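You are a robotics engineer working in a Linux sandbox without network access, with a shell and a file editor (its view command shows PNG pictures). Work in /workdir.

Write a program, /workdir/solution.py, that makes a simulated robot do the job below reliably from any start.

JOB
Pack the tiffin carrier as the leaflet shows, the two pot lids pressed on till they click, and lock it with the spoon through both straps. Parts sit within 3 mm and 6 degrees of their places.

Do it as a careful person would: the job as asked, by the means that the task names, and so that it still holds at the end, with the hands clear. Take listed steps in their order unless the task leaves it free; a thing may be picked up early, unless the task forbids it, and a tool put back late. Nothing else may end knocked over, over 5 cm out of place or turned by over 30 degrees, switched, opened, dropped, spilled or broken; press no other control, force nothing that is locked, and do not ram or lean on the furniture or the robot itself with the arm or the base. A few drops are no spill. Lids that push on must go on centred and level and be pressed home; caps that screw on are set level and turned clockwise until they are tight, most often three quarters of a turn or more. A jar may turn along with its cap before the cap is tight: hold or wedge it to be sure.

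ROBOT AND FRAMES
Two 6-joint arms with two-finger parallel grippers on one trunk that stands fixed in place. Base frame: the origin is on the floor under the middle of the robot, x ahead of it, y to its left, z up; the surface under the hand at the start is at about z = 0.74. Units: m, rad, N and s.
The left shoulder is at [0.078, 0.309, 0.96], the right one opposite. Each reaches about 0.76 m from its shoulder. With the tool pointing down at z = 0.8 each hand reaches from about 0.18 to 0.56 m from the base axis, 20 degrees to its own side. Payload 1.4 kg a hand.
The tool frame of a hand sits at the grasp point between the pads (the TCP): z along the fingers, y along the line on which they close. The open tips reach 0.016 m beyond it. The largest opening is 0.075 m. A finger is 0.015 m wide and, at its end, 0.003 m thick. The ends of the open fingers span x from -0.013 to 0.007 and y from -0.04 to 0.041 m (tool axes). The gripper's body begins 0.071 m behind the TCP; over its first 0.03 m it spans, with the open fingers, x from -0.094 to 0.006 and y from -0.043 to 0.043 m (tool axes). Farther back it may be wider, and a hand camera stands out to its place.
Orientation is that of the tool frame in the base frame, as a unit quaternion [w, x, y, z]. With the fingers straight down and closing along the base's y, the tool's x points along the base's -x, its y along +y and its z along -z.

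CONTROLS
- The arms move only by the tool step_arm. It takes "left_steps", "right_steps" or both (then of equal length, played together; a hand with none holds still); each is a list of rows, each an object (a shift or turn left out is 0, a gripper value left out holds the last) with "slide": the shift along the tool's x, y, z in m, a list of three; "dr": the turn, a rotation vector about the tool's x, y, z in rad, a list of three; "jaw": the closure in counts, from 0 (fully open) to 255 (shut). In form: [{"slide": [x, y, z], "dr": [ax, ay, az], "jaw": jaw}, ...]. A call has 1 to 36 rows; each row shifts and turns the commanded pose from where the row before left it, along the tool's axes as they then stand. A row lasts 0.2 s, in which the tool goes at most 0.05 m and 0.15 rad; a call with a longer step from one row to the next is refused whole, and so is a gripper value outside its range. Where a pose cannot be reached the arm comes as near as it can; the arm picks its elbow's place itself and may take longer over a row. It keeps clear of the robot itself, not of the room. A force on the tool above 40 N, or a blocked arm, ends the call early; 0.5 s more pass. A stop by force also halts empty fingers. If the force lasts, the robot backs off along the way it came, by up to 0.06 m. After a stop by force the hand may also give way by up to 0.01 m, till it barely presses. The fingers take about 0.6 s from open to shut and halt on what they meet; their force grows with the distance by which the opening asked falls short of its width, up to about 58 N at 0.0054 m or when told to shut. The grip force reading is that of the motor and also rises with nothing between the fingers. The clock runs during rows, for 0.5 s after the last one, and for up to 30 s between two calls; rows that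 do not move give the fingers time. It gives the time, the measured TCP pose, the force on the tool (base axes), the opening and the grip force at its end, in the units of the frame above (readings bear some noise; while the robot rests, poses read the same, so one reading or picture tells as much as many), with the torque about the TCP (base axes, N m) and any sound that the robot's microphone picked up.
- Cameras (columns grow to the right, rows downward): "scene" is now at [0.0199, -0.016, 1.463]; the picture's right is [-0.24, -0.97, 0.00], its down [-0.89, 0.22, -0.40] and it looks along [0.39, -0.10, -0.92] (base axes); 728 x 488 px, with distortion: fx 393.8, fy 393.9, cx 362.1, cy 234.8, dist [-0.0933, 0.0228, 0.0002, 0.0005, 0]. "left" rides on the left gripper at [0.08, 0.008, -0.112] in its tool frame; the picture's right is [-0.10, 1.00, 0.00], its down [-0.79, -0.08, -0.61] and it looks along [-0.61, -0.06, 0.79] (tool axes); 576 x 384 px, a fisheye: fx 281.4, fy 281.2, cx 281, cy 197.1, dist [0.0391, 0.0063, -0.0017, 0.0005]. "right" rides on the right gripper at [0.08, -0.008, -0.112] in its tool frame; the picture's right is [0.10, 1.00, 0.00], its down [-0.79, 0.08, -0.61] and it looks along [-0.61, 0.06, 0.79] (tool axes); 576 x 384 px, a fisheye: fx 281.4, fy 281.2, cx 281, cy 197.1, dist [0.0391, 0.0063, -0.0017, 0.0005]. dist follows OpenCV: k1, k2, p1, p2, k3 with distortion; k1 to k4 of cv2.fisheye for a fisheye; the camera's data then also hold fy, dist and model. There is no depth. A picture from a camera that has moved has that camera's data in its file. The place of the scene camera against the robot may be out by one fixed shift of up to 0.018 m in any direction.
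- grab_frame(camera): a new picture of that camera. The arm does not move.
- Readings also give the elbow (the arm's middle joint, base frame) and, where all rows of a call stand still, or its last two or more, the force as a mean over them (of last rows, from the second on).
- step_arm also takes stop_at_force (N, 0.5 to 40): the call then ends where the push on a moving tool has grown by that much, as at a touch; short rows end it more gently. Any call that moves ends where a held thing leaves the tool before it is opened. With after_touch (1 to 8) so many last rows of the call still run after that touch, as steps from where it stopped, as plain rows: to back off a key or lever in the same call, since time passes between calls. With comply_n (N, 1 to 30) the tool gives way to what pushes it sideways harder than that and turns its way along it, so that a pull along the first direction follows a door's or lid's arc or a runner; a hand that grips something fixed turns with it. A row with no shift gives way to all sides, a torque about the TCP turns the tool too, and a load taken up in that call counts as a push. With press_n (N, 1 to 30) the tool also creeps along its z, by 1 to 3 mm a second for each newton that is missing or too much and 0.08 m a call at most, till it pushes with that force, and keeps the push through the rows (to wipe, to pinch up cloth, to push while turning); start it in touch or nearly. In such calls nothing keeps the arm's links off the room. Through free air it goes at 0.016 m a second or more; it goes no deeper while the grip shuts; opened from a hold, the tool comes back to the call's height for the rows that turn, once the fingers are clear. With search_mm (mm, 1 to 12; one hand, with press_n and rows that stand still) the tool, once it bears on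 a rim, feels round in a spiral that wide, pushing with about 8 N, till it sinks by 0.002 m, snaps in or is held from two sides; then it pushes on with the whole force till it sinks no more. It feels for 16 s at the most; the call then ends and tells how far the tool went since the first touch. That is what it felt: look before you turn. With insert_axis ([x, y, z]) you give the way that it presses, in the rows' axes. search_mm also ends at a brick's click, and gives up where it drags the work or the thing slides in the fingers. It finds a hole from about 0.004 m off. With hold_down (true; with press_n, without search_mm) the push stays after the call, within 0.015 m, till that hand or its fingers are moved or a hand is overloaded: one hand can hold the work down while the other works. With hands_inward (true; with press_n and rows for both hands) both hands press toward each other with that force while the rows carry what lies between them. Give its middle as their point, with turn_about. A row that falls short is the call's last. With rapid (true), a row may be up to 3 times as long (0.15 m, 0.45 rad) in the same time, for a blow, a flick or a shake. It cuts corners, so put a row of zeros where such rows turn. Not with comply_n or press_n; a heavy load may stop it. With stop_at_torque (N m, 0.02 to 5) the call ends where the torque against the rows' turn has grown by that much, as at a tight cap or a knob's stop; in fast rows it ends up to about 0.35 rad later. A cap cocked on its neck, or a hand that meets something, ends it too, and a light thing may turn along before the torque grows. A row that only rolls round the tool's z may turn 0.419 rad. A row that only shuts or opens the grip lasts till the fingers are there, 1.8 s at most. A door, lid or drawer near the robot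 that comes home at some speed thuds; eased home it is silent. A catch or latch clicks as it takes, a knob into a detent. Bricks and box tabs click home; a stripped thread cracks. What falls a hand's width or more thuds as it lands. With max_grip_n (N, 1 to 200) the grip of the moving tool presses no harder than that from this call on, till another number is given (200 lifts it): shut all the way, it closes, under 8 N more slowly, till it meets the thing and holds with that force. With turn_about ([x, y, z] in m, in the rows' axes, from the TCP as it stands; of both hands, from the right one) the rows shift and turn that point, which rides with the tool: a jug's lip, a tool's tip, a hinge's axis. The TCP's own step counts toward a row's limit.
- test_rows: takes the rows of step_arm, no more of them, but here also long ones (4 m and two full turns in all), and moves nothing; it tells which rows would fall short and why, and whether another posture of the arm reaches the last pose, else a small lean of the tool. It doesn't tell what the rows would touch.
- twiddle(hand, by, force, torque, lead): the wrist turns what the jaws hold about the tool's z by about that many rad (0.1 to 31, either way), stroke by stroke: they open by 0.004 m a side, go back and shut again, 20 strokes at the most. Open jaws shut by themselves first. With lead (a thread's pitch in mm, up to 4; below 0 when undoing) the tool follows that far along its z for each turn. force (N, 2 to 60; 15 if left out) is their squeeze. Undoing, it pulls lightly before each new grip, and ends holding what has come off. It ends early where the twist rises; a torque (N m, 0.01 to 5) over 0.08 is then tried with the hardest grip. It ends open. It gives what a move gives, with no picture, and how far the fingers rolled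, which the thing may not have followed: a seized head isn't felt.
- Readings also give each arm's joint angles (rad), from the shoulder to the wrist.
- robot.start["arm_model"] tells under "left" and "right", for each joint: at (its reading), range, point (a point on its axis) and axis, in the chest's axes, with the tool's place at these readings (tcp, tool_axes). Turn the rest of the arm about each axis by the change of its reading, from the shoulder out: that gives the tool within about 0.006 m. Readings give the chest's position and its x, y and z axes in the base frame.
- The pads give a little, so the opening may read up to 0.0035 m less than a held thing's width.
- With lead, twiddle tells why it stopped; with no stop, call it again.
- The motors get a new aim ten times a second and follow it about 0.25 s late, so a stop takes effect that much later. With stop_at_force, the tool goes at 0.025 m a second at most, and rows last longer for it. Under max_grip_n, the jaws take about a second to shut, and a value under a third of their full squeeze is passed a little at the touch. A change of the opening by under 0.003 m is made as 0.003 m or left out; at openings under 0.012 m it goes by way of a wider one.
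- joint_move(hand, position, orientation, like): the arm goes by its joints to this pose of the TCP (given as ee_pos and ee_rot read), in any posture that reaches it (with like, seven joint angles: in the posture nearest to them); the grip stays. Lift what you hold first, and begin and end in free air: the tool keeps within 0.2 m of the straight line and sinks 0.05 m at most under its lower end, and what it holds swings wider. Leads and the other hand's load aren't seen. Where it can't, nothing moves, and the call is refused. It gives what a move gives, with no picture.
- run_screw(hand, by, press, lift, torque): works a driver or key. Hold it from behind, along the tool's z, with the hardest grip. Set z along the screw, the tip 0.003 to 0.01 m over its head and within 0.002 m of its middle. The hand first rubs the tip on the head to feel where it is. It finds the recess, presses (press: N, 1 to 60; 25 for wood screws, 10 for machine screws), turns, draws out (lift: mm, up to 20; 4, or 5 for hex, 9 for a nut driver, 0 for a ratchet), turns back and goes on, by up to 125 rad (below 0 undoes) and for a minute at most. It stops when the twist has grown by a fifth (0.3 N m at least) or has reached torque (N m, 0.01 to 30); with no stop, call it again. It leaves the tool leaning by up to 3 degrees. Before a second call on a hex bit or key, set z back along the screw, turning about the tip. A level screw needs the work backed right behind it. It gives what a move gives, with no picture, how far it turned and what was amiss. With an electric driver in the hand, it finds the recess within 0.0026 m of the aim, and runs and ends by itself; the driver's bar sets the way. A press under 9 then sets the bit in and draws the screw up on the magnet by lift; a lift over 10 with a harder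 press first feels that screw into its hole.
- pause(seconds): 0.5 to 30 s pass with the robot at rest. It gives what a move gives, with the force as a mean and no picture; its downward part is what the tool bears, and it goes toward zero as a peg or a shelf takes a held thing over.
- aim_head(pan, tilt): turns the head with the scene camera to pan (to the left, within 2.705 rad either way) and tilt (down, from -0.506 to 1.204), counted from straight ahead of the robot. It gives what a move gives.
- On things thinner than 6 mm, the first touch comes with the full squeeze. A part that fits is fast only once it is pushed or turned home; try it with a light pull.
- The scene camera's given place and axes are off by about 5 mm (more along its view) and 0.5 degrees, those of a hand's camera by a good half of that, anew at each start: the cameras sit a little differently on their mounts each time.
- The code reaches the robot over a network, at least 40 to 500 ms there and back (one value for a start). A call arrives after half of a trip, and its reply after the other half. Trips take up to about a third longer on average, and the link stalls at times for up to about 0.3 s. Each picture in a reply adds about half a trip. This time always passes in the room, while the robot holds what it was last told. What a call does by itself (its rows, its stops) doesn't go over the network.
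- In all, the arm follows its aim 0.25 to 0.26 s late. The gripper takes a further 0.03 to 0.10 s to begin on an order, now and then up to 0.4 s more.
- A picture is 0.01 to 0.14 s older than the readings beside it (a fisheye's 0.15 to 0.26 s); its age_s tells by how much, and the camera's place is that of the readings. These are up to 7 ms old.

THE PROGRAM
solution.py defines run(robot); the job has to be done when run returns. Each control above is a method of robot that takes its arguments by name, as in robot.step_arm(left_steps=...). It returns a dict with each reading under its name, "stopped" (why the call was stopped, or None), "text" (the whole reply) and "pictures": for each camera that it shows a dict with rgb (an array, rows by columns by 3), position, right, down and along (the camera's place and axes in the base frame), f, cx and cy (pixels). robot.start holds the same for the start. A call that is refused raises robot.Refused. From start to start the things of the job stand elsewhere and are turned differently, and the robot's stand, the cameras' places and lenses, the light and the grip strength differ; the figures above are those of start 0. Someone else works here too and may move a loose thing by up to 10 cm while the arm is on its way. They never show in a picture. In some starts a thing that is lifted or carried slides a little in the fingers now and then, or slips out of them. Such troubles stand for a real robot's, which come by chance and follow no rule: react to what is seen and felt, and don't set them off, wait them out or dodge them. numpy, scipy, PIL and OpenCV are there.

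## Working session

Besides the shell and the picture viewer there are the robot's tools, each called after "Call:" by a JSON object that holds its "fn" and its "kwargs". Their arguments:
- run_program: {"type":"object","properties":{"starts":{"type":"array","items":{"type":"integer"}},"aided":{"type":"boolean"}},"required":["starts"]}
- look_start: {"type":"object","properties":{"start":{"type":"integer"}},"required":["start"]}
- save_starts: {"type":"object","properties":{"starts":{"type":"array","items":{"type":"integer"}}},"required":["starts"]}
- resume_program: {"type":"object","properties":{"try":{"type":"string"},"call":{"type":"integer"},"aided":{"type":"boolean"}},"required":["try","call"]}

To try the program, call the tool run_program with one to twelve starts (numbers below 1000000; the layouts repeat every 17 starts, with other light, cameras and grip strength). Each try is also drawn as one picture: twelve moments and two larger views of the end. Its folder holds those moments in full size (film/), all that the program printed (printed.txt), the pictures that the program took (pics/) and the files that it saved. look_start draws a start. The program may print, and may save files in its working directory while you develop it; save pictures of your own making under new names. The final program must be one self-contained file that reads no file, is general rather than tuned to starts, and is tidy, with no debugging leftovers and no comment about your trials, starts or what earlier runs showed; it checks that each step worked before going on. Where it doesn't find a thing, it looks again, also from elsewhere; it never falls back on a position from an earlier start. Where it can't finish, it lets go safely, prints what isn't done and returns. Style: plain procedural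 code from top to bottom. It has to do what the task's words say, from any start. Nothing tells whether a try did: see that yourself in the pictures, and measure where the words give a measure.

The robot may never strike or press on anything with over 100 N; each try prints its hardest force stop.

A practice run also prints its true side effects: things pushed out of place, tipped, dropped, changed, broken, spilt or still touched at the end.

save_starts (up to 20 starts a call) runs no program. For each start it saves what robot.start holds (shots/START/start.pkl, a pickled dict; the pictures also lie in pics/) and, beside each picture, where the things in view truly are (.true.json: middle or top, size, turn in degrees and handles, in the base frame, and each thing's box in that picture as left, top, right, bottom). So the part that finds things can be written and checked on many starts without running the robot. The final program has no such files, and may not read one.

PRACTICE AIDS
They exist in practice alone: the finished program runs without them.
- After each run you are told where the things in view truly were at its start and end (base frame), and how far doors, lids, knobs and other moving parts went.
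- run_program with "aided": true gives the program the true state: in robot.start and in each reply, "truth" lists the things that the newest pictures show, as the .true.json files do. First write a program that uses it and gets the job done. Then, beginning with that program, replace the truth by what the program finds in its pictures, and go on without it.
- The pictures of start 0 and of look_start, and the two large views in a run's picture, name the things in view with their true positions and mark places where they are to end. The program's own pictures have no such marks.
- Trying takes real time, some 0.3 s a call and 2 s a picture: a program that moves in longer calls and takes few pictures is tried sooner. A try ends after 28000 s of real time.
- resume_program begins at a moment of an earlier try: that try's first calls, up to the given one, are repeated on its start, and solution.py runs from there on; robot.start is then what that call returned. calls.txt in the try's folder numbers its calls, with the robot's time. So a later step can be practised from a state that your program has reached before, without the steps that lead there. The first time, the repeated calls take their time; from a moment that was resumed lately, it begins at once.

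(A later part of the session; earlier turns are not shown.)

```bash
cd /workdir; cat src/p3_filter.py
```

```text
# ---------------------------------------------------------------- what is known, and how well
# The filter's state: for each arm the error of its base, its joints' offsets, their bending under
# weight, their present play and the error of its camera's mount; the scene camera's error; and
# for each part a correction of its pose on whatever carries it (table, hand or frame).

BLOCKS = [(hand, item) for hand in SIDE for item in ('base', 'offset', 'bend', 'play', 'mount')] + ['scene', *SHAPES]
AT = {key: slice(6 * i, 6 * i + 6) for i, key in enumerate(BLOCKS)}
SIZE = 6 * len(BLOCKS)
BENDING = np.array([0, 0.1, 0.2, 1, 1, 1])
PLAY = np.array([3, 2, 2, 3.5, 4, 4]) * 1e-3
belief, arms, things = {}, {}, {}


def spread(sideways, up, tilt_deg, yaw_deg):
    return np.array([sideways * MM, sideways * MM, up * MM, tilt_deg * DEG, tilt_deg * DEG, yaw_deg * DEG])


def forget(key, sigma):
    belief['x'][AT[key]] = 0
    belief['P'][AT[key], :] = belief['P'][:, AT[key]] = 0
    doubt(key, sigma)


def doubt(key, sigma):
    belief['P'][AT[key], AT[key]] += np.diag(np.ones(6) * np.square(sigma))


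def begin_belief():
    belief.update(x=np.zeros(SIZE), P=np.zeros((SIZE, SIZE)))
    things.clear()
    for hand in SIDE:
        doubt((hand, 'base'), spread(7, 5, 1.2, 1.2))
        doubt((hand, 'offset'), np.array([15, 20, 20, 35, 35, 35]) * 1e-3)
        doubt((hand, 'bend'), 0.012)
        belief['x'][AT[hand, 'bend']] = 0.01
        doubt((hand, 'play'), PLAY)
        doubt((hand, 'mount'), spread(1.7, 3.7, 0.27, 0.27))
    doubt('scene', spread(11, 13, 0.6, 0.6))


def loosen_play(hand, travel):
    """Joints that have moved may now lie anywhere in their play."""
    at, keep = AT[hand, 'play'], 0.99 * np.exp(-np.abs(travel) / 0.03)
    belief['x'][at] *= keep
    belief['P'][at, :] *= keep[:, None]
    belief['P'][:, at] *= keep
    doubt((hand, 'play'), PLAY * np.sqrt(1 - keep ** 2))


def set_thing(name, carrier, T, sigma):
    """Enters a part at the pose T on its carrier: 'table', a hand, or another part."""
    things[name] = dict(carrier=carrier, pose=T)
    forget(name, sigma)


def set_turned(name, T):
    """Gives a part new axes, at the pose T in its old ones."""
    at, back = AT[name], adjoint(inverse(T))
    things[name]['pose'] = things[name]['pose'] @ to_pose(belief['x'][at]) @ T
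    belief['x'][at] = 0
    belief['P'][at, :] = back @ belief['P'][at, :]
    belief['P'][:, at] = belief['P'][:, at] @ back.T
    for thing in things.values():
        if thing['carrier'] == name:
            thing['pose'] = inverse(T) @ thing['pose']


def base_error(hand):
    return SHOULDER[hand] @ to_pose(belief['x'][AT[hand, 'base']]) @ inverse(SHOULDER[hand])


def load_torques(hand, frames, twists):
    """The joint torques of what the hand carries and of the push that it exerts."""
    point = apply(frames[6], arms[hand]['load_at'][None])[..., 0, :]
    return torques(twists, point, arms[hand]['load'])


def joint_errors(hand, q):
    """True minus read joint angles, and the torques that bend the joints."""
    frames = links(hand, q)
    twists = joint_twists(hand, frames)
    bending = BENDING * (own_weight(frames, twists) + load_torques(hand, frames, twists))
    x = belief['x']
    return x[AT[hand, 'offset']] + x[AT[hand, 'play']] + x[AT[hand, 'bend']] * bending, bending


def readings_for(hand, T):
    """The joint readings at which the tool truly has the pose T."""
    q = joints_for(hand, inverse(base_error(hand)) @ T)
    return q - joint_errors(hand, q)[0]


def true_links(hand, q):
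    base = base_error(hand)
    return [base @ F for F in links(hand, q + joint_errors(hand, q)[0])]


def located(name):
    """The pose of a hand, a part or the table, and how it moves with the filter's state."""
    J = np.zeros((6, SIZE))
    if name == 'table':
        return shift(z=TABLE), J
    if name in SIDE:
        frames = true_links(name, arms[name]['q'])
        twists = joint_twists(name, frames).T
        J[:, AT[name, 'base']] = adjoint(SHOULDER[name])
        J[:, AT[name, 'offset']] = J[:, AT[name, 'play']] = twists
        J[:, AT[name, 'bend']] = twists * joint_errors(name, arms[name]['q'])[1]
        return frames[6], J
    return carried(located(things[name]['carrier']), things[name]['pose'], name)


def carried(carrier, pose, key):
    T = carrier[0] @ pose @ to_pose(belief['x'][AT[key]])
    J = carrier[1].copy()
    J[:, AT[key]] += adjoint(T)
    return T, J


def pose_of(name):
    return located(name)[0]


def relative(name, reference):
    return inverse(pose_of(reference)) @ pose_of(name)


def uncertainty(name, reference):
    """Standard deviations of a part's pose against another, in the part's own axes."""
    T, J = located(name)
    J = adjoint(inverse(T)) @ (J - located(reference)[1])
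    return np.sqrt(np.abs(np.diag(J @ belief['P'] @ J.T)))


def lay_flat(name):
    """Tells the filter that a part stands level on the table."""
    T, J = located(name)
    J = (adjoint(inverse(T)) @ J)[2:5]
    level = shift(z=TABLE + SHAPES[name].get('raised', 0) * MM - T[2, 3]) @ upright(T)
    gain = belief['P'] @ J.T @ np.linalg.inv(J @ belief['P'] @ J.T + np.diag(spread(0, 0.2, 0.1, 0)[2:5] ** 2))
    belief['x'] += gain @ to_six(inverse(T) @ level)[2:5]
    belief['P'] -= gain @ J @ belief['P']


# ---------------------------------------------------------------- pictures

def prepare(picture, camera):
    picture = dict(picture, camera=camera)
    picture['image'] = cv2.GaussianBlur(picture['rgb'].astype(np.float32), (0, 0), 0.8)
    picture['given'] = shift(*picture['position'])
    axes = np.column_stack([picture['right'], picture['down'], picture['along']])
    picture['given'][:3, :3] = Rotation.from_matrix(axes).as_matrix()
    return picture


def camera_located(picture):
    if picture['camera'] == 'scene':
        return carried((np.eye(4), np.zeros((6, SIZE))), picture['given'], 'scene')
    hand = picture['camera']
    return carried(located(hand), MOUNT[hand], (hand, 'mount'))


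def project(picture, X):
    k = picture['dist']
    if picture['model'] == 'fisheye':
        r = np.hypot(X[..., 0], X[..., 1]) + 1e-12
        t = np.arctan2(r, X[..., 2])
        scale = t * np.polyval([k[3], k[2], k[1], k[0], 1], np.minimum(t * t, 2.5)) / r
        x, y = X[..., 0] * scale, X[..., 1] * scale
    else:
        a, b = np.moveaxis(X[..., :2] / np.maximum(X[..., 2:], 1e-3), -1, 0)
        r2 = a * a + b * b
        scale = np.polyval([k[4], k[1], k[0], 1], r2)
        x = a * scale + 2 * k[2] * a * b + k[3] * (r2 + 2 * a * a)
        y = b * scale + k[2] * (r2 + 2 * b * b) + 2 * k[3] * a * b
    return np.stack([picture['f'] * x + picture['cx'], picture['fy'] * y + picture['cy']], -1)


def sample(image, uv):
    return cv2.remap(image, np.clip(uv, -9, 9999).astype(np.float32), None, cv2.INTER_LINEAR)


def open_view(picture):
    """Pixels that show the room: inside the lens's circle and clear of the camera's own hand."""
    rows, columns = picture['rgb'].shape[:2]
    clear = np.zeros((rows, columns), np.uint8)
    clear[3:-3, 3:-3] = 1
    hand = picture['camera']
    if hand in SIDE:
        v, u = np.indices(clear.shape)
        clear[np.hypot(u - picture['cx'], v - picture['cy']) > 1.06 * picture['f']] = 0
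        if picture.get('fingers'):
            return clear
        eye = inverse(MOUNT[hand] @ to_pose(belief['x'][AT[hand, 'mount']]))
        for piece, aside in hand_pieces(arms[hand]['width']):
            uv = project(picture, apply(eye @ shift(y=aside), piece['outline']))
            cv2.fillConvexPoly(clear, cv2.convexHull(uv.round().astype(np.int32)), 0)
    return cv2.erode(clear, np.ones((5, 5), np.uint8))


def crosses_convex(planes, start, ends):
    """Which of the lines from start to the ends pass through a convex piece."""
    a, b = planes[:, :3] @ start + planes[:, 3], ends @ planes[:, :3].T + planes[:, 3]
    at = a / (a - b + 1e-12)
    enters = np.where(a > 0, np.where(b > 0, 2, at), 0).max(1)
    leaves = np.where((a <= 0) & (b > 0), at, 1).min(1)
    return enters < leaves


def crosses_shape(shape, start, ends):
    start, ends = start / MM, ends / MM
    way, hit = ends - start, np.zeros(len(ends), bool)
    for radius, z in shape.get('discs', ()):
        t = (z - start[2]) / (way[:, 2] + 1e-9)
        hit |= (t > 0) & (t < 1) & (np.linalg.norm(start[:2] + t[:, None] * way[:, :2], axis=1) < radius)
    for radius, low, high in shape.get('walls', ()):
        a, b = (way[:, :2] ** 2).sum(1) + 1e-9, way[:, :2] @ start[:2]
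        root = b * b - a * (start[:2] @ start[:2] - radius ** 2)
        for t in (-b + np.sqrt(np.abs(root)) * np.array([[-1], [1]])) / a:
            z = start[2] + t * way[:, 2]
            hit |= (root > 0) & (t > 0) & (t < 1) & (z > low) & (z < high)
    for low, high in shape.get('boxes', ()):
        hit |= crosses_convex(np.c_[np.vstack([-np.eye(3), np.eye(3)]), np.r_[low, np.negative(high)]], start, ends)
    return hit


def rod_distance(points, starts, ends):
    """Distances from points (..., n, 3) to rods (..., m, 3), as (..., n, m)."""
    way = (ends - starts)[..., None, :, :]
    to = points[..., :, None, :] - starts[..., None, :, :]
    t = np.clip((to * way).sum(-1) / ((way * way).sum(-1) + 1e-12), 0, 1)
    return np.linalg.norm(to - t[..., None] * way, axis=-1)


def blockers(camera):
    """Everything that can stand in a camera's view, with its present pose."""
    parts = {name: inverse(pose_of(name)) for name in things}
    hands = [(hand, true_links(hand, arms[hand]['q'])) for hand in SIDE if hand != camera]
    return parts, hands


def hidden(points, eye, in_view):
    ends = points + unit(eye - points) * 1.5 * MM
    hit = np.zeros(len(points), bool)
    middle = points.mean(0, keepdims=True)
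    extent = np.linalg.norm(points - middle, axis=1).max()
    for name, back in in_view[0].items():
        shape, local = SHAPES[name], apply(back, np.vstack([eye, middle]))
        if rod_distance(UP[None] * shape['height'] * MM / 2, local[:1], local[1:]) < extent + 0.14:
            hit |= crosses_shape(shape, local[0], apply(back, ends))
    for hand, frames in in_view[1]:
        for piece, aside in hand_pieces(arms[hand]['width']):
            back = inverse(frames[6] @ shift(y=aside))
            hit |= crosses_convex(piece['planes'] - (0, 0, 0, 2 * MM), apply(back, eye[None])[0], apply(back, ends))
        starts, stops, radii = arm_rods(hand, frames)
        balls = (starts + np.linspace(0, 1, 8)[:, None, None] * (stops - starts)).reshape(-1, 3)
        hit |= (rod_distance(balls, eye[None], ends) < np.tile(radii, 8)[:, None] + 3 * MM).any(0)
    return hit


def outline_of(name):
    on_table = name not in things or things[name]['carrier'] == 'table'
    return SHAPES[name]['edges' if on_table or 'aloft' not in SHAPES[name] else 'aloft']


def facing(edges, T):
    """The edge samples that a camera can see on a lone part whose pose in it is T."""
    view = unit(inverse(T)[:3, 3] - edges[:, :3])
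    return ((edges[:, 6:9] * view).sum(1) > 0) & ((edges[:, 15] == 0) | ((edges[:, 9:12] * view).sum(1) <= 0))


def in_picture(picture, edges, T):
    """Pixels and outward normals of edge samples, and their shift by a small motion of the part."""
    X = apply(T, edges[:, :3])
    uv = project(picture, X)
    slope = np.stack([project(picture, X + 1e-5 * axis) - uv for axis in np.eye(3)], -1) / 1e-5
    tangent, outward = [(slope @ (edges[:, i:i + 3] @ T[:3, :3].T)[..., None])[..., 0] for i in (3, 9)]
    normal = unit(tangent[:, ::-1] * (1, -1))
    normal *= np.where((normal * outward).sum(1) < 0, -1, 1)[:, None]
    along = (normal[:, None] @ slope)[:, 0]
    return uv + normal * edges[:, 17:18], normal, np.hstack([along, np.cross(X, along)]), slope


def visible_edges(picture, edges, T, eye, in_view):
    edges = edges[facing(edges, T)]
    X = apply(T, edges[:, :3])
    edges = edges[(X[:, 2] > 0.02) & (sample(picture['clear'], project(picture, X)[None])[0] > 0)] if len(X) else edges
    if len(edges) and in_view:
        edges = edges[~hidden(apply(eye @ T, edges[:, :3]), eye[:3, 3], in_view)]
    return against_background(edges, eye @ T, eye[:3, 3]) if in_view else edges


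def against_background(edges, T, eye):
    """Steel is known to be brighter than the table only; before wall or leaflet any contrast counts."""
    ray = apply(T, edges[:, :3]) - eye
    behind = eye + ray * ((TABLE - eye[2]) / np.minimum(ray[:, 2], -1e-6))[:, None]
    off_table = (behind[:, 0] > 0.62) | (behind[:, 0] < STAND_FRONT) | (behind[:, 1] < -0.75)
    silhouette = ((edges[:, 9:12] @ T[:3, :3].T) * ray).sum(1) > 0
    edges = edges.copy()
    edges[off_table & silhouette & (edges[:, 12] == 1), 12] = 0
    return edges


def contrast(picture, edges, uv, normal, half):
    """The step in colour across each edge sample, at the pixels uv (samples, places, 2)."""
    across = half * normal.reshape(len(uv), -1, 2)
    step = sample(picture['image'], uv - across) - sample(picture['image'], uv + across)
    colour = edges[:, None, 12:15]
    return np.where(colour.any(-1), (step * colour).sum(-1), np.linalg.norm(step, axis=-1) * 0.7)


def best_shifts(picture, edges, uv, normal, scatter):
    """The few shifts in the picture, within the expected scatter, that suit an outline best."""
    reach = np.clip(3.5 * np.sqrt(np.diag(scatter)), 2, 50)
    stride = 1.0 if reach.max() < 15 else 1.5
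    us, vs = [np.arange(-int(r / stride), int(r / stride) + 1) * stride for r in reach]
    shifts = np.column_stack(grid(us, vs))
    few = slice(None, None, len(edges) // 70 + 1)
    steps = contrast(picture, edges[few], uv[few, None] + shifts, normal[few], 1.5)
    weight = np.where(edges[few, 16], 1, 0.4)
    score = weight @ np.tanh(steps / 20) / weight.sum()
    score -= 0.01 * ((shifts @ np.linalg.inv(scatter + np.eye(2))) * shifts).sum(1)
    score = score.reshape(len(us), len(vs)).astype(np.float32)
    peaks = np.flatnonzero(score >= cv2.dilate(score, np.ones((5, 5), np.uint8)))
    return shifts[peaks[np.argsort(-score.ravel()[peaks])[:3]]]


def edge_offsets(picture, edges, uv, normal, reach):
    """How far along its normal each sample's edge is found, and how clearly (0 to 1)."""
    offsets = np.arange(-reach - 0.5, reach + 0.6, 0.5)
    steps = contrast(picture, edges, uv[:, None] + normal[:, None] * offsets[:, None], normal, 0.6)
    middle = steps[:, 1:-1]
    peaks = np.where((middle >= steps[:, :-2]) & (middle >= steps[:, 2:]), middle, 0)
    best = np.argmax(np.sqrt(np.maximum(peaks, 0)) * np.exp(-0.7 * (offsets[1:-1] / reach) ** 2), 1)
    rows = np.arange(len(edges))
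    a, b, c = steps[rows, best], steps[rows, best + 1], steps[rows, best + 2]
    place = offsets[best + 1] + 0.5 * np.clip(0.5 * (a - c) / (a - 2 * b + c - 1e-9), -0.5, 0.5)
    return place, np.clip((peaks[rows, best] - 2.5) / 4, 0, 1)


def fit_outline(picture, edges, T, prior, motion, reaches):
    """Refines the small motion that lays an outline on its edges; prior is its covariance."""
    for reach in reaches:
        uv, normal, J, _ = in_picture(picture, edges, to_pose(motion) @ T)
        offset, clarity = edge_offsets(picture, edges, uv, normal, reach)
        # blur widens or shifts a whole outline a little: three nuisance terms allow for that
        nuisance = np.c_[0.3 * np.ones(len(uv)), 0.12 * normal]
        A, wanted, residual = np.hstack([J, nuisance]), offset + J @ motion, offset
        covariance = np.eye(9)
        covariance[:6, :6] = prior
        for scale in (0.6 * reach, 0.35 * reach, 0.3 * reach):
            weight = clarity / (1 + (residual / scale) ** 2) ** 2 / 0.45 ** 2
            H, b = A.T @ (A * weight[:, None]), A.T @ (weight * wanted)
            pull = np.linalg.solve(np.eye(9) + H @ covariance, b)
            residual = wanted - A @ covariance @ pull
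        motion = (covariance @ pull)[:6]
    through = H[:6, 6:] @ np.linalg.inv(H[6:, 6:] + np.eye(3))
    found = clarity * (np.abs(residual) < 0.8)
    needed = edges[:, 16] if edges[:, 16].sum() >= 10 else np.ones(len(edges))
    return dict(motion=motion, H=H[:6, :6] - through @ H[6:, :6], pull=pull[:6], surprise=pull[:6] @ motion,
                found=found.sum(), share=found @ needed / needed.sum(), edges=edges, residual=residual, hits=found)


def match(picture, edges, where, in_view):
    """Looks for an outline near where the filter expects it; None if too little of it is in view."""
    eye, eye_slope = camera_located(picture)
    T = inverse(eye) @ where[0]
    J = adjoint(inverse(eye)) @ (where[1] - eye_slope)
    prior = J @ belief['P'] @ J.T
    seen = visible_edges(picture, edges, T, eye, in_view)
    if len(seen) < 14:
        return None
    uv, normal, normal_slope, slope = in_picture(picture, seen, T)
    X = apply(T, seen[:, :3])
    drift = np.concatenate([slope, np.cross(X[:, None], slope)], -1).mean(0)
    scatter = drift @ prior @ drift.T
    wobble = np.sqrt(((normal_slope @ prior) * normal_slope).sum(1).max())
    starts, reaches = [np.zeros(6)], (2.5, 2, 1.5)
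    if wobble > 1.0:
        gain = prior @ drift.T @ np.linalg.inv(scatter + 0.1 * np.eye(2))
        starts += [gain @ step for step in best_shifts(picture, seen, uv, normal, scatter)]
        reaches = (6, 4, 3, 2) if wobble > 3 else (3, 2)
    fits = [fit_outline(picture, seen, T, prior, start, reaches) for start in starts]
    fit = max(fits, key=lambda f: f['found'] * (1 - 0.005 * f['surprise']))
    if wobble > 1.0:
        seen = visible_edges(picture, edges, to_pose(fit['motion']) @ T, eye, None)
        if len(seen) and in_view:
            seen = against_background(seen[~hidden(apply(eye @ T, seen[:, :3]), eye[:3, 3], in_view)], eye @ T, eye[:3, 3])
        if len(seen) < 14:
            return None
        fit = fit_outline(picture, seen, T, prior, fit['motion'], (2, 1.5))
    return dict(fit, J=J, prior=prior, pose=to_pose(fit['motion']) @ T)


def refit(picture, name, pose, sigma, in_view):
    """Fits a part's outline from a guess at its pose in the room, whatever the filter holds of it."""
    eye = camera_located(picture)[0]
    T = inverse(eye) @ pose
    prior = adjoint(T) @ np.diag(sigma ** 2) @ adjoint(T).T
    others = ({other: entry for other, entry in in_view[0].items() if other != name}, in_view[1])
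    others[0][name] = inverse(pose)
    seen = visible_edges(picture, outline_of(name), T, eye, others)
    if len(seen) < 14:
        return dict(found=0, share=0)
    fit = fit_outline(picture, seen, T, prior, np.zeros(6), (4, 3, 2, 1.5))
    return dict(fit, pose=to_pose(fit['motion']) @ T, place=eye @ to_pose(fit['motion']) @ T)


def likeliest(picture, name, poses, edges, count):
    """Of many poses of a part in the room, the few distinct ones whose edges meet the most contrast."""
    Ts = inverse(camera_located(picture)[0]) @ poses
    uv, ahead, out = [np.swapaxes(project(picture, apply(Ts, edges[:, :3] + step)), 0, 1)
                      for step in (0, 1e-4 * edges[:, 3:6], 1e-4 * edges[:, 9:12])]
    normal = unit((ahead - uv)[..., ::-1] * (1, -1))
    normal *= np.sign((normal * (out - uv)).sum(-1, keepdims=True))
    score = (np.tanh(contrast(picture, edges, uv, normal, 1.5) / 20) * sample(picture['clear'], uv)).sum(0)
    chosen = []
    for _ in range(count):
        chosen.append(np.argmax(score))
        score[np.linalg.norm(uv - uv[:, chosen[-1:]], axis=-1).mean(0) < 4] = -np.inf
    return poses[chosen]


def after_slip(picture, name, in_view):
    """The best fit of a held part, had it slid or swung between the fingers."""
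    hand, T = pose_of(things[name]['carrier']) @ PINCH, pose_of(name)
    along, up, swing = grid(np.linspace(-1, 1, 17), np.linspace(-1, 1, 9), np.linspace(-1, 1, 7))
    slid = shift(0.012 * along * (name not in TIERS), 0, 0.008 * up) @ turn('y', 12 * DEG * swing)
    poses = hand @ slid @ inverse(hand) @ T @ turn('z', 16 * DEG * along * (name in TIERS))
    eye = camera_located(picture)[0]
    seen = visible_edges(picture, outline_of(name), inverse(eye) @ T, eye, in_view)
    guesses = likeliest(picture, name, poses, seen, 3) if len(seen) >= 14 else []
    return max((refit(picture, name, guess, spread(2, 2, 2, 3), in_view) for guess in guesses),
               key=lambda fit: fit['found'], default=dict(found=0))


def absorb(fit):
    spill = belief['P'] @ fit['J'].T
    belief['x'] += spill @ fit['pull']
    P = belief['P'] - spill @ np.linalg.solve(np.eye(6) + fit['H'] @ fit['prior'], fit['H']) @ spill.T
    belief['P'] = (P + P.T) / 2


def convincing(fit, share=0.55):
    return fit is not None and fit['share'] > share and fit['found'] > 12 and fit['surprise'] < 30


def study(picture):
    """Updates the filter from a picture; tells for each part in view whether it was found."""
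    picture['clear'] = open_view(picture)
    eye = camera_located(picture)[0]

    def prominence(name):
        X = apply(inverse(eye) @ pose_of(name), np.zeros((1, 3)))[0]
        return min(SHAPES[name]['radius'], 57) / np.linalg.norm(X) / (1 + 500 * uncertainty(name, 'table')[2])

    verdict, in_view = {}, blockers(picture['camera'])
    for name in sorted((name for name in things if not things[name].get('covered')), key=prominence, reverse=True):
        fit = match(picture, outline_of(name), located(name), in_view)
        hand = things[name]['carrier']
        if hand == picture['camera'] and fit is not None:
            other = after_slip(picture, name, in_view)
            if other['found'] > 1.08 * fit['found'] + 9 and other['share'] > 0.55:
                note_slip(name, fit, other)
                set_thing(name, hand, inverse(pose_of(hand)) @ other['place'], spread(1.5, 1.5, 1.5, 1.5))
                in_view = blockers(hand)
                fit = match(picture, outline_of(name), located(name), in_view)
        if fit is not None:
            verdict[name] = dict(fit, good=convincing(fit, 0.55 if outline_of(name) is SHAPES[name]['edges'] else 0.4))
            if verdict[name]['good']:
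                absorb(fit)
                in_view = blockers(picture['camera']) if fit['surprise'] > 1 else in_view
    return verdict


def study_fingers(picture):
    """Finds how a camera sits on its hand, from the outline of the open fingers."""
    hand = picture['camera']
    picture['clear'] = open_view(dict(picture, fingers=True))
    fit = match(picture, finger_edges(hand), located(hand), None)
    if convincing(fit):
        absorb(fit)
    return fit


def note_slip(name, fit, other):
    print('   SLIP', name, round(fit['found']), round(other['found']), (to_six(inverse(pose_of(name)) @ other['place']) * (1e3, 1e3, 1e3, 57, 57, 57)).round(1))
```

```bash
cd /workdir; cat src/p4_plan.py src/p5_move.py
```

```text
# ---------------------------------------------------------------- room to move
# Paths are arrays of joint readings. A cargo is a part's name with its pose in the hand.

FAR = 0.06
LEVERS = np.array([0.45, 0.45, 0.4, 0.22, 0.17, 0.1])
STAND_FRONT, STAND_TOP = 0.135, 0.89
room = {}


def balls(points, radius=0.0):
    return np.column_stack([points, np.broadcast_to(radius, len(points))])


def arm_balls(hand, q):
    frames = true_links(hand, q)
    starts, ends, radii = arm_rods(hand, frames)
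    along = starts + np.linspace(0, 1, 7)[:, None, None] * (ends - starts)
    fingers = [apply(frames[6] @ shift(y=aside), piece['corners']) for piece, aside in hand_pieces(arms[hand]['width'])]
    return np.vstack([balls(along.reshape(-1, 3), np.tile(radii, 7) + 0.01), balls(np.vstack(fingers), 0.02)])


def surroundings(without=()):
    """Balls (x, y, z, radius) that stand for all things in the room but the arms and the named parts."""
    neck = balls(block_points((-20,), (0,), np.arange(900, 1500, 50)), 0.075)
    parts = [balls(apply(pose_of(name), SHAPES[name]['points'])) for name in things if name not in without]
    return np.vstack([room['clutter'], neck] + parts)


def off_stand(hand, path, corners):
    """The gap to the zone round the robot's stand that the arm refuses to enter, going by its readings."""
    frames = links(hand, path)
    starts, ends, radii = arm_rods(hand, frames)
    points = np.concatenate([apply(frames[6], corners), starts[:, 1:], ends[:, 1:]], 1)
    gaps = np.maximum(points[..., 0] - STAND_FRONT - 0.024, points[..., 2] - STAND_TOP - 0.012)
    return (gaps - np.r_[np.zeros(len(corners)), radii[1:], radii[1:]]).min(1)


def clearance(hand, path, width, others, cargo=None, ground=None):
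    """How near the arm, the hand and its cargo come to anything, at each point of a path."""
    frames = true_links(hand, path)
    starts, ends, radii = arm_rods(hand, frames)
    corners = np.vstack([piece['corners'] + (0, aside, 0) for piece, aside in hand_pieces(width)])
    body = apply(frames[6], corners)
    gap = np.minimum(np.minimum(FAR, off_stand(hand, path, corners)), body[..., 1].min(1) - room['wall'])
    for end in (starts[:, 1:], ends[:, 1:]):
        above = np.minimum(end[..., 2] - (ground or TABLE), end[..., 1] - room['wall'])
        gap = np.minimum(gap, (above - radii[1:]).min(1))
    if ground:
        gap = np.minimum(gap, body[..., 2].min(1) - ground)
    foot = starts[:, :1] - (0, 0, 0.07)
    outer = np.concatenate([body, ends[:, -1:]], 1)
    own = rod_distance(outer, np.concatenate([foot, starts[:, :1]], 1), np.concatenate([starts[:, :1], ends[:, :1]], 1))
    gap = np.minimum(gap, own.min((1, 2)) - 0.075)
    for i in range(len(radii)):
        span = np.vstack([starts[:, i], ends[:, i]])
        reach = (radii[i] + FAR + others[:, 3])[:, None]
        near = others[((others[:, :3] > span.min(0) - reach) & (others[:, :3] < span.max(0) + reach)).all(1)]
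        if len(near):
            distance = rod_distance(near[:, :3], starts[:, i:i + 1], ends[:, i:i + 1])[..., 0]
            gap = np.minimum(gap, (distance - near[:, 3]).min(1) - radii[i])
    local = apply(inverse(frames[6]), others[:, :3])
    local[..., 1] = np.abs(local[..., 1])
    at, which = np.nonzero((np.abs(local - (-0.045, 0, -0.034)) - others[:, 3:] < np.array([52, 65, 50]) * MM + FAR).all(-1))
    near = local[at, which]
    inside = [((near - (0, aside, 0)) @ piece['planes'][:, :3].T + piece['planes'][:, 3]).max(1)
              for piece, aside in [(PALM, 0)] + [(piece, width / 2) for piece in FINGERS[1]]]
    np.minimum.at(gap, at, np.min(inside, 0) - others[which, 3])
    if cargo:
        shape, T = SHAPES[cargo[0]], frames[6] @ cargo[1]
        local = apply(inverse(T), others[:, :3]) / MM
        local[..., 0] = np.maximum(np.abs(local[..., 0]) - shape['radius'] + shape['girth'], 0)
        aside = np.linalg.norm(local[..., :2], axis=-1) - shape['girth']
        beyond = np.maximum(aside, np.abs(local[..., 2] - shape['height'] / 2) - shape['height'] / 2) * MM
        front = np.maximum(T[:, 0, 3] - shape['radius'] * MM - STAND_FRONT, T[:, 2, 3] - STAND_TOP)
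        own = rod_distance(T[:, None, :3, 3], starts[:, :1], ends[:, :1])[:, 0, 0] - shape['radius'] * MM - 0.06
        gap = np.min([gap, (beyond - others[:, 3]).min(1), front, own, T[:, 2, 3] - ground,
                      T[:, 1, 3] - shape['radius'] * MM - room['wall']], 0)
    return gap


def straight(hand, poses, step=0.008):
    """The path along straight lines through the given poses of the tool."""
    way = [poses[0]]
    for a, b in zip(poses, poses[1:]):
        motion = to_six(inverse(a) @ b)
        count = int(max(np.linalg.norm(motion[:3]), 0.2 * np.linalg.norm(motion[3:])) / step) + 1
        way += [a @ to_pose(motion * (i + 1) / count) for i in range(count)]
    return readings_for(hand, np.array(way))


def levelled(hand, path, cargo):
    if cargo is None:
        return path
    T = true_links(hand, path)[6] @ cargo[1]
    return readings_for(hand, shift(*T[:, :3, 3].T) @ turn('z', heading(T)) @ inverse(cargo[1]))


def travel(a, b):
    return np.linalg.norm((a - b) * LEVERS, axis=-1)


def blend(hand, a, b, cargo):
    """From one posture to another by the joints, with the cargo kept level on the way."""
    share = np.linspace(0, 1, int(travel(a, b) / 0.015) + 3)[:, None]
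    path = levelled(hand, a + share * (b - a), cargo)
    return path + (1 - share) * (a - path[0]) + share * (b - path[-1])


def route(hand, start, goal, width, cargo=None):
    """A free path between two postures: the shortest over waypoints above them and strewn between."""
    others = np.vstack([surroundings(cargo[:1] if cargo else ()), arm_balls(OTHER[hand], arms[OTHER[hand]]['q'])])
    nodes = ends = np.array([start, goal])
    tight = clearance(hand, ends, width, others, cargo, room['ground'])
    tools = true_links(hand, ends)[6]

    def slack(path, margin):
        away = np.linalg.norm(true_links(hand, path)[6][:, None, :3, 3] - tools[:, :3, 3], axis=-1)
        wanted = np.minimum(margin, (tight - 0.003 + 8 * margin * np.maximum(away - 0.015, 0)).min(1))
        return np.minimum(0.2 * (joint_room(path) - min(0.03, joint_room(ends).min() - 0.01)),
                          clearance(hand, path, width, others, cargo, room['ground']) - wanted)

    for count, margin in ((30, 0.024), (120, 0.022), (200, 0.016), (200, 0.01)):
        rise = np.repeat(np.arange(0.03, 0.3, 0.03), 2)
        above = readings_for(hand, shift(z=rise) @ np.tile(tools, (len(rise) // 2, 1, 1)))
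        between = start + rng.uniform(-0.1, 1.1, (count, 6)).mean(1, keepdims=True) * (goal - start)
        between = np.where(rng.random((count, 1)) < 0.5, between, ends[rng.integers(2, size=count)])
        offsets = rng.normal((-0.03, 0, 0.08), (0.06, 0.06, 0.09), (count, 3))
        strewn = readings_for(hand, shift(*offsets.T) @ true_links(hand, between + rng.normal(0, 0.15, (count, 6)))[6])
        fresh = levelled(hand, np.vstack([above, strewn]), cargo)
        nodes = np.vstack([nodes, fresh[slack(fresh, margin) > 0]])
        cost, legs, scaled = travel(nodes[:, None], nodes) + 0.03, {}, nodes * LEVERS
        for _ in range(30 + count // 2):
            before = dijkstra(cost, indices=0, return_predecessors=True)[1]
            if before[1] < 0:
                break
            chain = [1]
            while chain[0] != 0:
                chain.insert(0, before[chain[0]])
            for i, j in zip(chain, chain[1:]):
                if (i, j) not in legs:
                    legs[i, j] = blend(hand, nodes[i], nodes[j], cargo)
                    free = slack(legs[i, j], margin)
                    if free.min() < 0 or np.abs(np.diff(legs[i, j], axis=0)).max() > 0.35:
                        worst = scaled[i] + np.argmin(free) / (len(free) - 1) * (scaled[j] - scaled[i])
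                        cost[rod_distance(worst[None], scaled[:, None], scaled[None])[:, 0] < -1.5 * free.min()] = np.inf
                        cost[i, j] = cost[j, i] = np.inf
                        break
            else:
                return np.vstack([start[None]] + [legs[pair][1:] for pair in zip(chain, chain[1:])])
    raise Trouble(f'no free way for the {hand} hand')


# ---------------------------------------------------------------- where to take hold

def grasps(name):
    """Poses of the tool on a part, with their cost: the camera sees best with little lean."""
    shape = SHAPES[name]
    around, yaw, roll, lean = grid(shape.get('around', (0,)), shape.get('facings', (0,)), shape.get('rolls', (0,)),
                                   range(-32, 57, 8))
    poses = (turn('z', around * DEG) @ shift(*np.array(shape['hold']) * MM) @ turn('x', roll * DEG)
             @ pointing(yaw * DEG, lean * DEG) @ inverse(PINCH))
    return poses, (np.maximum(0, lean - 12) / 18) ** 2 + (np.minimum(0, lean) / 25) ** 2 + (roll / 20) ** 2 + (around / 90) ** 2


def likenesses(name):
    """The turns about its axis that leave a part looking the same."""
    return turn('z', np.arange(0, 2 * np.pi - 0.01, SHAPES[name].get('period', 10 * DEG)))


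def opening(name):
    return min(0.075, (SHAPES[name]['thickness'] + 2 * SHAPES[name]['spare']) * MM)


def strain(path):
    """The cost of postures near the ends of the joints' travel or with a nearly straight elbow."""
    return (np.maximum(0, 1 - joint_room(path) / 0.3) ** 2 + np.maximum(0, 1 - (path[..., 2] - CRANK) / 0.7) ** 2
            + 0.05 * path[..., 5] ** 2)


def options(name, poses, hands=HANDS, grasp=None):
    """The least cost of leading a part through poses, by hand, grasp and likeness of the part."""
    tools, own = grasps(name) if grasp is None else (grasp[None], np.zeros(1))
    ways = poses @ likenesses(name)[:, None]
    least = np.full((2, len(tools), len(ways)), np.inf)
    for hand in hands:
        keys = readings_for(hand, ways @ tools[:, None, None])
        least[HANDS.index(hand)] = np.where(joint_room(keys).min(-1) > 0.06, strain(keys).max(-1) + own[:, None] / 2, np.inf)
    return dict(name=name, ways=ways, tools=tools, least=least, known={}, others=surroundings((name,)))


def full_cost(option, key):
    """The cost of a hand and grasp with regard to what stands around, and the part's last pose."""
    if key not in option['known']:
        hand, grasp, width = HANDS[key[0]], option['tools'][key[1]], opening(option['name'])
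        costs, best = option['least'][key], (np.inf, None)
        for i in np.argsort(costs):
            if costs[i] >= best[0]:
                break
            way = option['ways'][i]
            keys = readings_for(hand, way @ grasp)
            own = balls(apply(way[-1], SHAPES[option['name']]['points']))
            gap = min(clearance(hand, keys, width, option['others']).min(),
                      0.006 + clearance(hand, keys[-1:], width, own)[0])
            if gap > 0.002:
                path = straight(hand, way @ grasp, 0.015)
                gap = min(gap, clearance(hand, path, width, option['others']).min())
                cost = costs[i] + 3 * max(0, 1 - gap / 0.014) ** 2
                if gap > 0.002 and cost < best[0] and np.abs(np.diff(path, axis=0)).max() < 0.3:
                    best = (cost, way[-1])
        option['known'][key] = best
    return option['known'][key]


def pair_bounds(first, last):
    return first['least'].min(-1) + last['least'].min(-1)


def best_leg(first, last, limit=np.inf):
    """The cheapest hand and grasp that serve at both ends of a leg."""
    bounds, best = pair_bounds(first, last), dict(cost=limit)
    for key in zip(*np.unravel_index(np.argsort(bounds, None), bounds.shape)):
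        if bounds[key] >= best['cost']:
            break
        cost, end = full_cost(last, key)
        if cost < best['cost'] and cost + full_cost(first, key)[0] < best['cost']:
            best = dict(cost=cost + full_cost(first, key)[0], hand=HANDS[key[0]], grasp=last['tools'][key[1]],
                        start=full_cost(first, key)[1], end=end)
    return best if 'hand' in best else dict(cost=np.inf)


def free_spots(name, near, count, reserved=()):
    """Places on the table with room for a part, the nearest to a point first."""
    spots = np.column_stack(grid(np.arange(0.2, 0.6, 0.01), np.arange(-0.6, 0.4, 0.01)))
    others = np.vstack([surroundings((name,)), *reserved])
    gap = (cdist(spots, others[:, :2]) - others[:, 3]).min(1)
    gap = np.minimum(gap, spots[:, 0] - STAND_FRONT) - SHAPES[name]['radius'] * MM
    costs = np.where(gap > 0.01, np.linalg.norm(spots - near, axis=1) + 2 * np.maximum(0, 0.03 - gap), np.inf)
    chosen = []
    while len(chosen) < count and costs.min() < np.inf:
        chosen.append(spots[np.argmin(costs)])
        costs[np.linalg.norm(spots - chosen[-1], axis=1) < 0.04] = np.inf
    return chosen


# ---------------------------------------------------------------- moving the arms
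# A joint trails its aim by its friction and gives way to loads; the aims sent make up for both.

STIFFNESS = np.array([80, 80, 80, 10, 10, 10])
FRICTION = np.array([4, 4, 4, 6, 6, 5]) * 1e-3
JITTER = np.array([2.2, 3, 3, 2.5, 2.2, 2.2]) * 1e-3
PARKED = np.array([-1.45, -0.38, 1.76, 1.25, 1.57, 0])
SUBSETS = np.array(list(itertools.product((0, 1), repeat=6)))


def read_arms(reply):
    """Takes the joints' readings, made finer by the reading of the tool's position."""
    for hand, arm in arms.items():
        q = np.delete(reply[hand + '_joint angles'], 2)
        frames = links(hand, q)
        tool = frames[6][:3, 3]
        J = adjoint(shift(*-tool))[:3] @ joint_twists(hand, frames).T
        q = q + J.T @ np.linalg.solve(J @ J.T + 0.01 * np.eye(3), reply[hand + '_ee_pos'] - tool)
        loosen_play(hand, q - arm.get('q', q))
        arm.update(q=q, width=reply[hand + '_gripper_width'])


def begin_arms(robot):
    for hand in SIDE:
        arms[hand] = dict(load=np.zeros(3), load_at=np.zeros(3), bias=np.zeros(6), gap=0.075)
    read_arms(robot.start)
    for hand in SIDE:
        take_aim(robot, hand)


def take_aim(robot, hand):
    """Sets the arm's aim to where it stands, so that the aim is known."""
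    arm = arms[hand]
    aim = aims_for(hand, arm['q'], np.zeros(6), arm['load'])
    T = links(hand, aim)[6]
    arm.update(aim=aim, way=np.zeros(6))
    read_arms(robot.joint_move(hand=hand, position=T[:3, 3].tolist(),
                               orientation=np.roll(Rotation.from_matrix(T[:3, :3]).as_quat(), 1).tolist()))


def aims_for(hand, q, way, load):
    """The aims at which joints that move the given way (1, -1 or 0) come to rest at q under a load."""
    arm, frames = arms[hand], links(hand, q)
    twists = joint_twists(hand, frames)
    borne = torques(twists, apply(frames[6], arm['load_at'][None])[..., 0, :], load)
    friction = FRICTION + 0.09 * np.abs(borne + own_weight(frames, twists)) / STIFFNESS
    return np.clip(q + arm['bias'] + way * friction - borne / STIFFNESS, LOWEST + 0.002, HIGHEST - 0.002)


def paced(path, speed):
    """A path as rows of 0.2 s that speed up and slow down smoothly."""
    along = np.r_[0, np.cumsum(np.maximum(travel(path[1:], path[:-1]), 0.2 * np.abs(np.diff(path, axis=0)).max(1)))]
    count = int(along[-1] / (0.2 * speed) + 0.7) + 1
    pace = np.minimum(np.minimum(np.arange(1, count + 3), np.arange(count + 2, 0, -1)), 3) if count > 1 else np.ones(1)
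    marks = along[-1] * np.cumsum(pace) / pace.sum()
    return np.column_stack([np.interp(marks, along, joint) for joint in path.T])


def rows_to(hand, aims):
    """The rows that lead from the present aim through the given ones."""
    rows, T = [], links(hand, arms[hand]['aim'])[6]
    for goal in links(hand, aims)[6]:
        step = to_six(inverse(T) @ goal)
        for left in range(int(max(np.linalg.norm(step[:3]) / 0.048, np.linalg.norm(step[3:]) / 0.145)) + 1, 0, -1):
            step = to_six(inverse(T) @ goal) / left
            rows.append(dict(slide=step[:3].tolist(), dr=step[3:].tolist()))
            T = T @ to_pose(step)
    arms[hand]['aim'] = aims[-1]
    return rows + [{}, {}]


def send(robot, hand, rows, **options):
    """Plays rows and notes any click; a stop by force ends the step."""
    for first in range(0, len(rows), 36):
        reply = robot.step_arm(**{hand + '_steps': rows[first:first + 36]}, **options)
        read_arms(reply)
        arms[hand]['clicked'] = arms[hand].get('clicked') or any(word in reply.get('heard', '') for word in ('snap', 'click'))
        if reply['stopped'] or 'out of reach' in reply['text']:
            take_aim(robot, hand)
            raise Trouble(f'the {hand} hand was stopped: {reply["stopped"] or "out of reach"}')
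    return reply


def learn_bias(hand, wanted, moved):
    """Joints that fell short of where they were sent, or went beyond it, will do much the same next time."""
    arm = arms[hand]
    short = wanted - arm['q']
    unhindered = np.abs(short).max() < 0.018
    arm['bias'] = np.clip(0.92 * arm['bias'] + 0.55 * unhindered * moved * np.clip(short, -0.008, 0.008), -0.012, 0.012)


def jaw_for(gap):
    return int(np.clip(round(255 - gap / 0.075 * 247), 0, 255)) if gap < 0.075 else 0


def drive(robot, hand, path, speed=0.2, load=None, gap=None):
    """Follows a path, while the load borne and the fingers' opening go over to new values."""
    arm, free = arms[hand], load is None
    goals = paced(np.vstack([arm['q'], path]), speed)
    load = arm['load'] if free else np.array(load, float)
    if len(goals) < 4 and np.linalg.norm(load - arm['load']) > 1:
        goals = np.vstack([goals, goals[[-1, -1, -1]]])
    loads = arm['load'] + np.linspace(0, 1, len(goals) + 1)[1:, None] * (load - arm['load'])
    ways, last = [np.zeros(6)], arm['q']
    for q in goals:
        moving = np.abs(q - last) > 0.0012
        ways.append(np.where(moving, np.sign(q - last), ways[-1]))
        last = np.where(moving, q, last)
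    rows = rows_to(hand, aims_for(hand, goals, np.array(ways[1:]), loads))
    if gap is not None and gap != arm['gap']:
        rows[0] = dict(rows[0], jaw=jaw_for(gap))
        arm['gap'] = gap
    arm.update(load=load, wanted=goals[-1])
    send(robot, hand, rows)
    learn_bias(hand, goals[-1], free * 0.6 * np.abs(ways[-1]))


def nudge(robot, hand, step, free=True):
    """A small step of some joints; the others get their aims set so that they stay where they are."""
    arm = arms[hand]
    wanted = arm['wanted'] = arm['q'] + step
    goals = np.linspace(arm['q'], wanted, int(travel(arm['q'], wanted) / 0.012) + 2)[1:]
    send(robot, hand, rows_to(hand, aims_for(hand, goals, np.sign(step), arm['load'])))
    learn_bias(hand, wanted, free * np.abs(np.sign(step)))


def best_step(hand, nose, goal, tolerance):
    """The joint step that best brings a pose on the hand to a goal; every joint moved adds its jitter."""
    frames = true_links(hand, arms[hand]['q'])
    miss = to_six(inverse(goal) @ frames[6] @ nose) / tolerance
    J = adjoint(inverse(goal)) @ joint_twists(hand, frames).T / tolerance[:, None] * SUBSETS[:, None]
    steps = np.linalg.solve(np.swapaxes(J, 1, 2) @ J + 100 * np.eye(6), (-miss @ J)[..., None])
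    costs = ((miss + (J @ steps)[..., 0]) ** 2).sum(1) + 0.5 * ((J * JITTER) ** 2).sum((1, 2))
    return steps[np.argmin(costs), :, 0] * (np.abs(miss).max() > 1)


def settle(robot, hand, nose, goal, tolerance, tries=4):
    """Nudges until the readings put a pose on the hand at its goal; tells whether it was there already."""
    for count in range(tries):
        step = best_step(hand, nose, goal, tolerance)
        if not step.any():
            return count == 0
        nudge(robot, hand, step)
    return False


def fingers(robot, hand, gap, **options):
    arms[hand]['gap'] = gap
    send(robot, hand, [dict(jaw=jaw_for(gap)), {}, {}], **options)


def cargo_of(hand):
    return next(((name, relative(name, hand)) for name in things if things[name]['carrier'] == hand), None)


def go(robot, hand, goal, gap=None):
    """Takes a free way to a posture."""
    arm, cargo = arms[hand], cargo_of(hand)
    path = route(hand, arm['q'], goal, max(arm['width'], gap or 0), cargo)
    drive(robot, hand, path, 0.12 if cargo else 0.2, gap=gap)


def slide(robot, hand, poses, speed=0.06, load=None):
    """Goes straight through the given poses of the tool."""
    drive(robot, hand, straight(hand, [pose_of(hand), *poses])[1:], speed, load)


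def park(robot, hand):
    if travel(arms[hand]['q'], PARKED) > 0.03:
        go(robot, hand, PARKED, 0.075)


def picture_of(robot, camera):
    return prepare(robot.grab_frame(camera=camera)['pictures'][camera], camera)


def look(robot, camera):
    for name, thing in things.items():
        if thing['carrier'] in SIDE:
            doubt(name, spread(0.5, 0.5, 0.5, 0.5))
    return study(picture_of(robot, camera))
```

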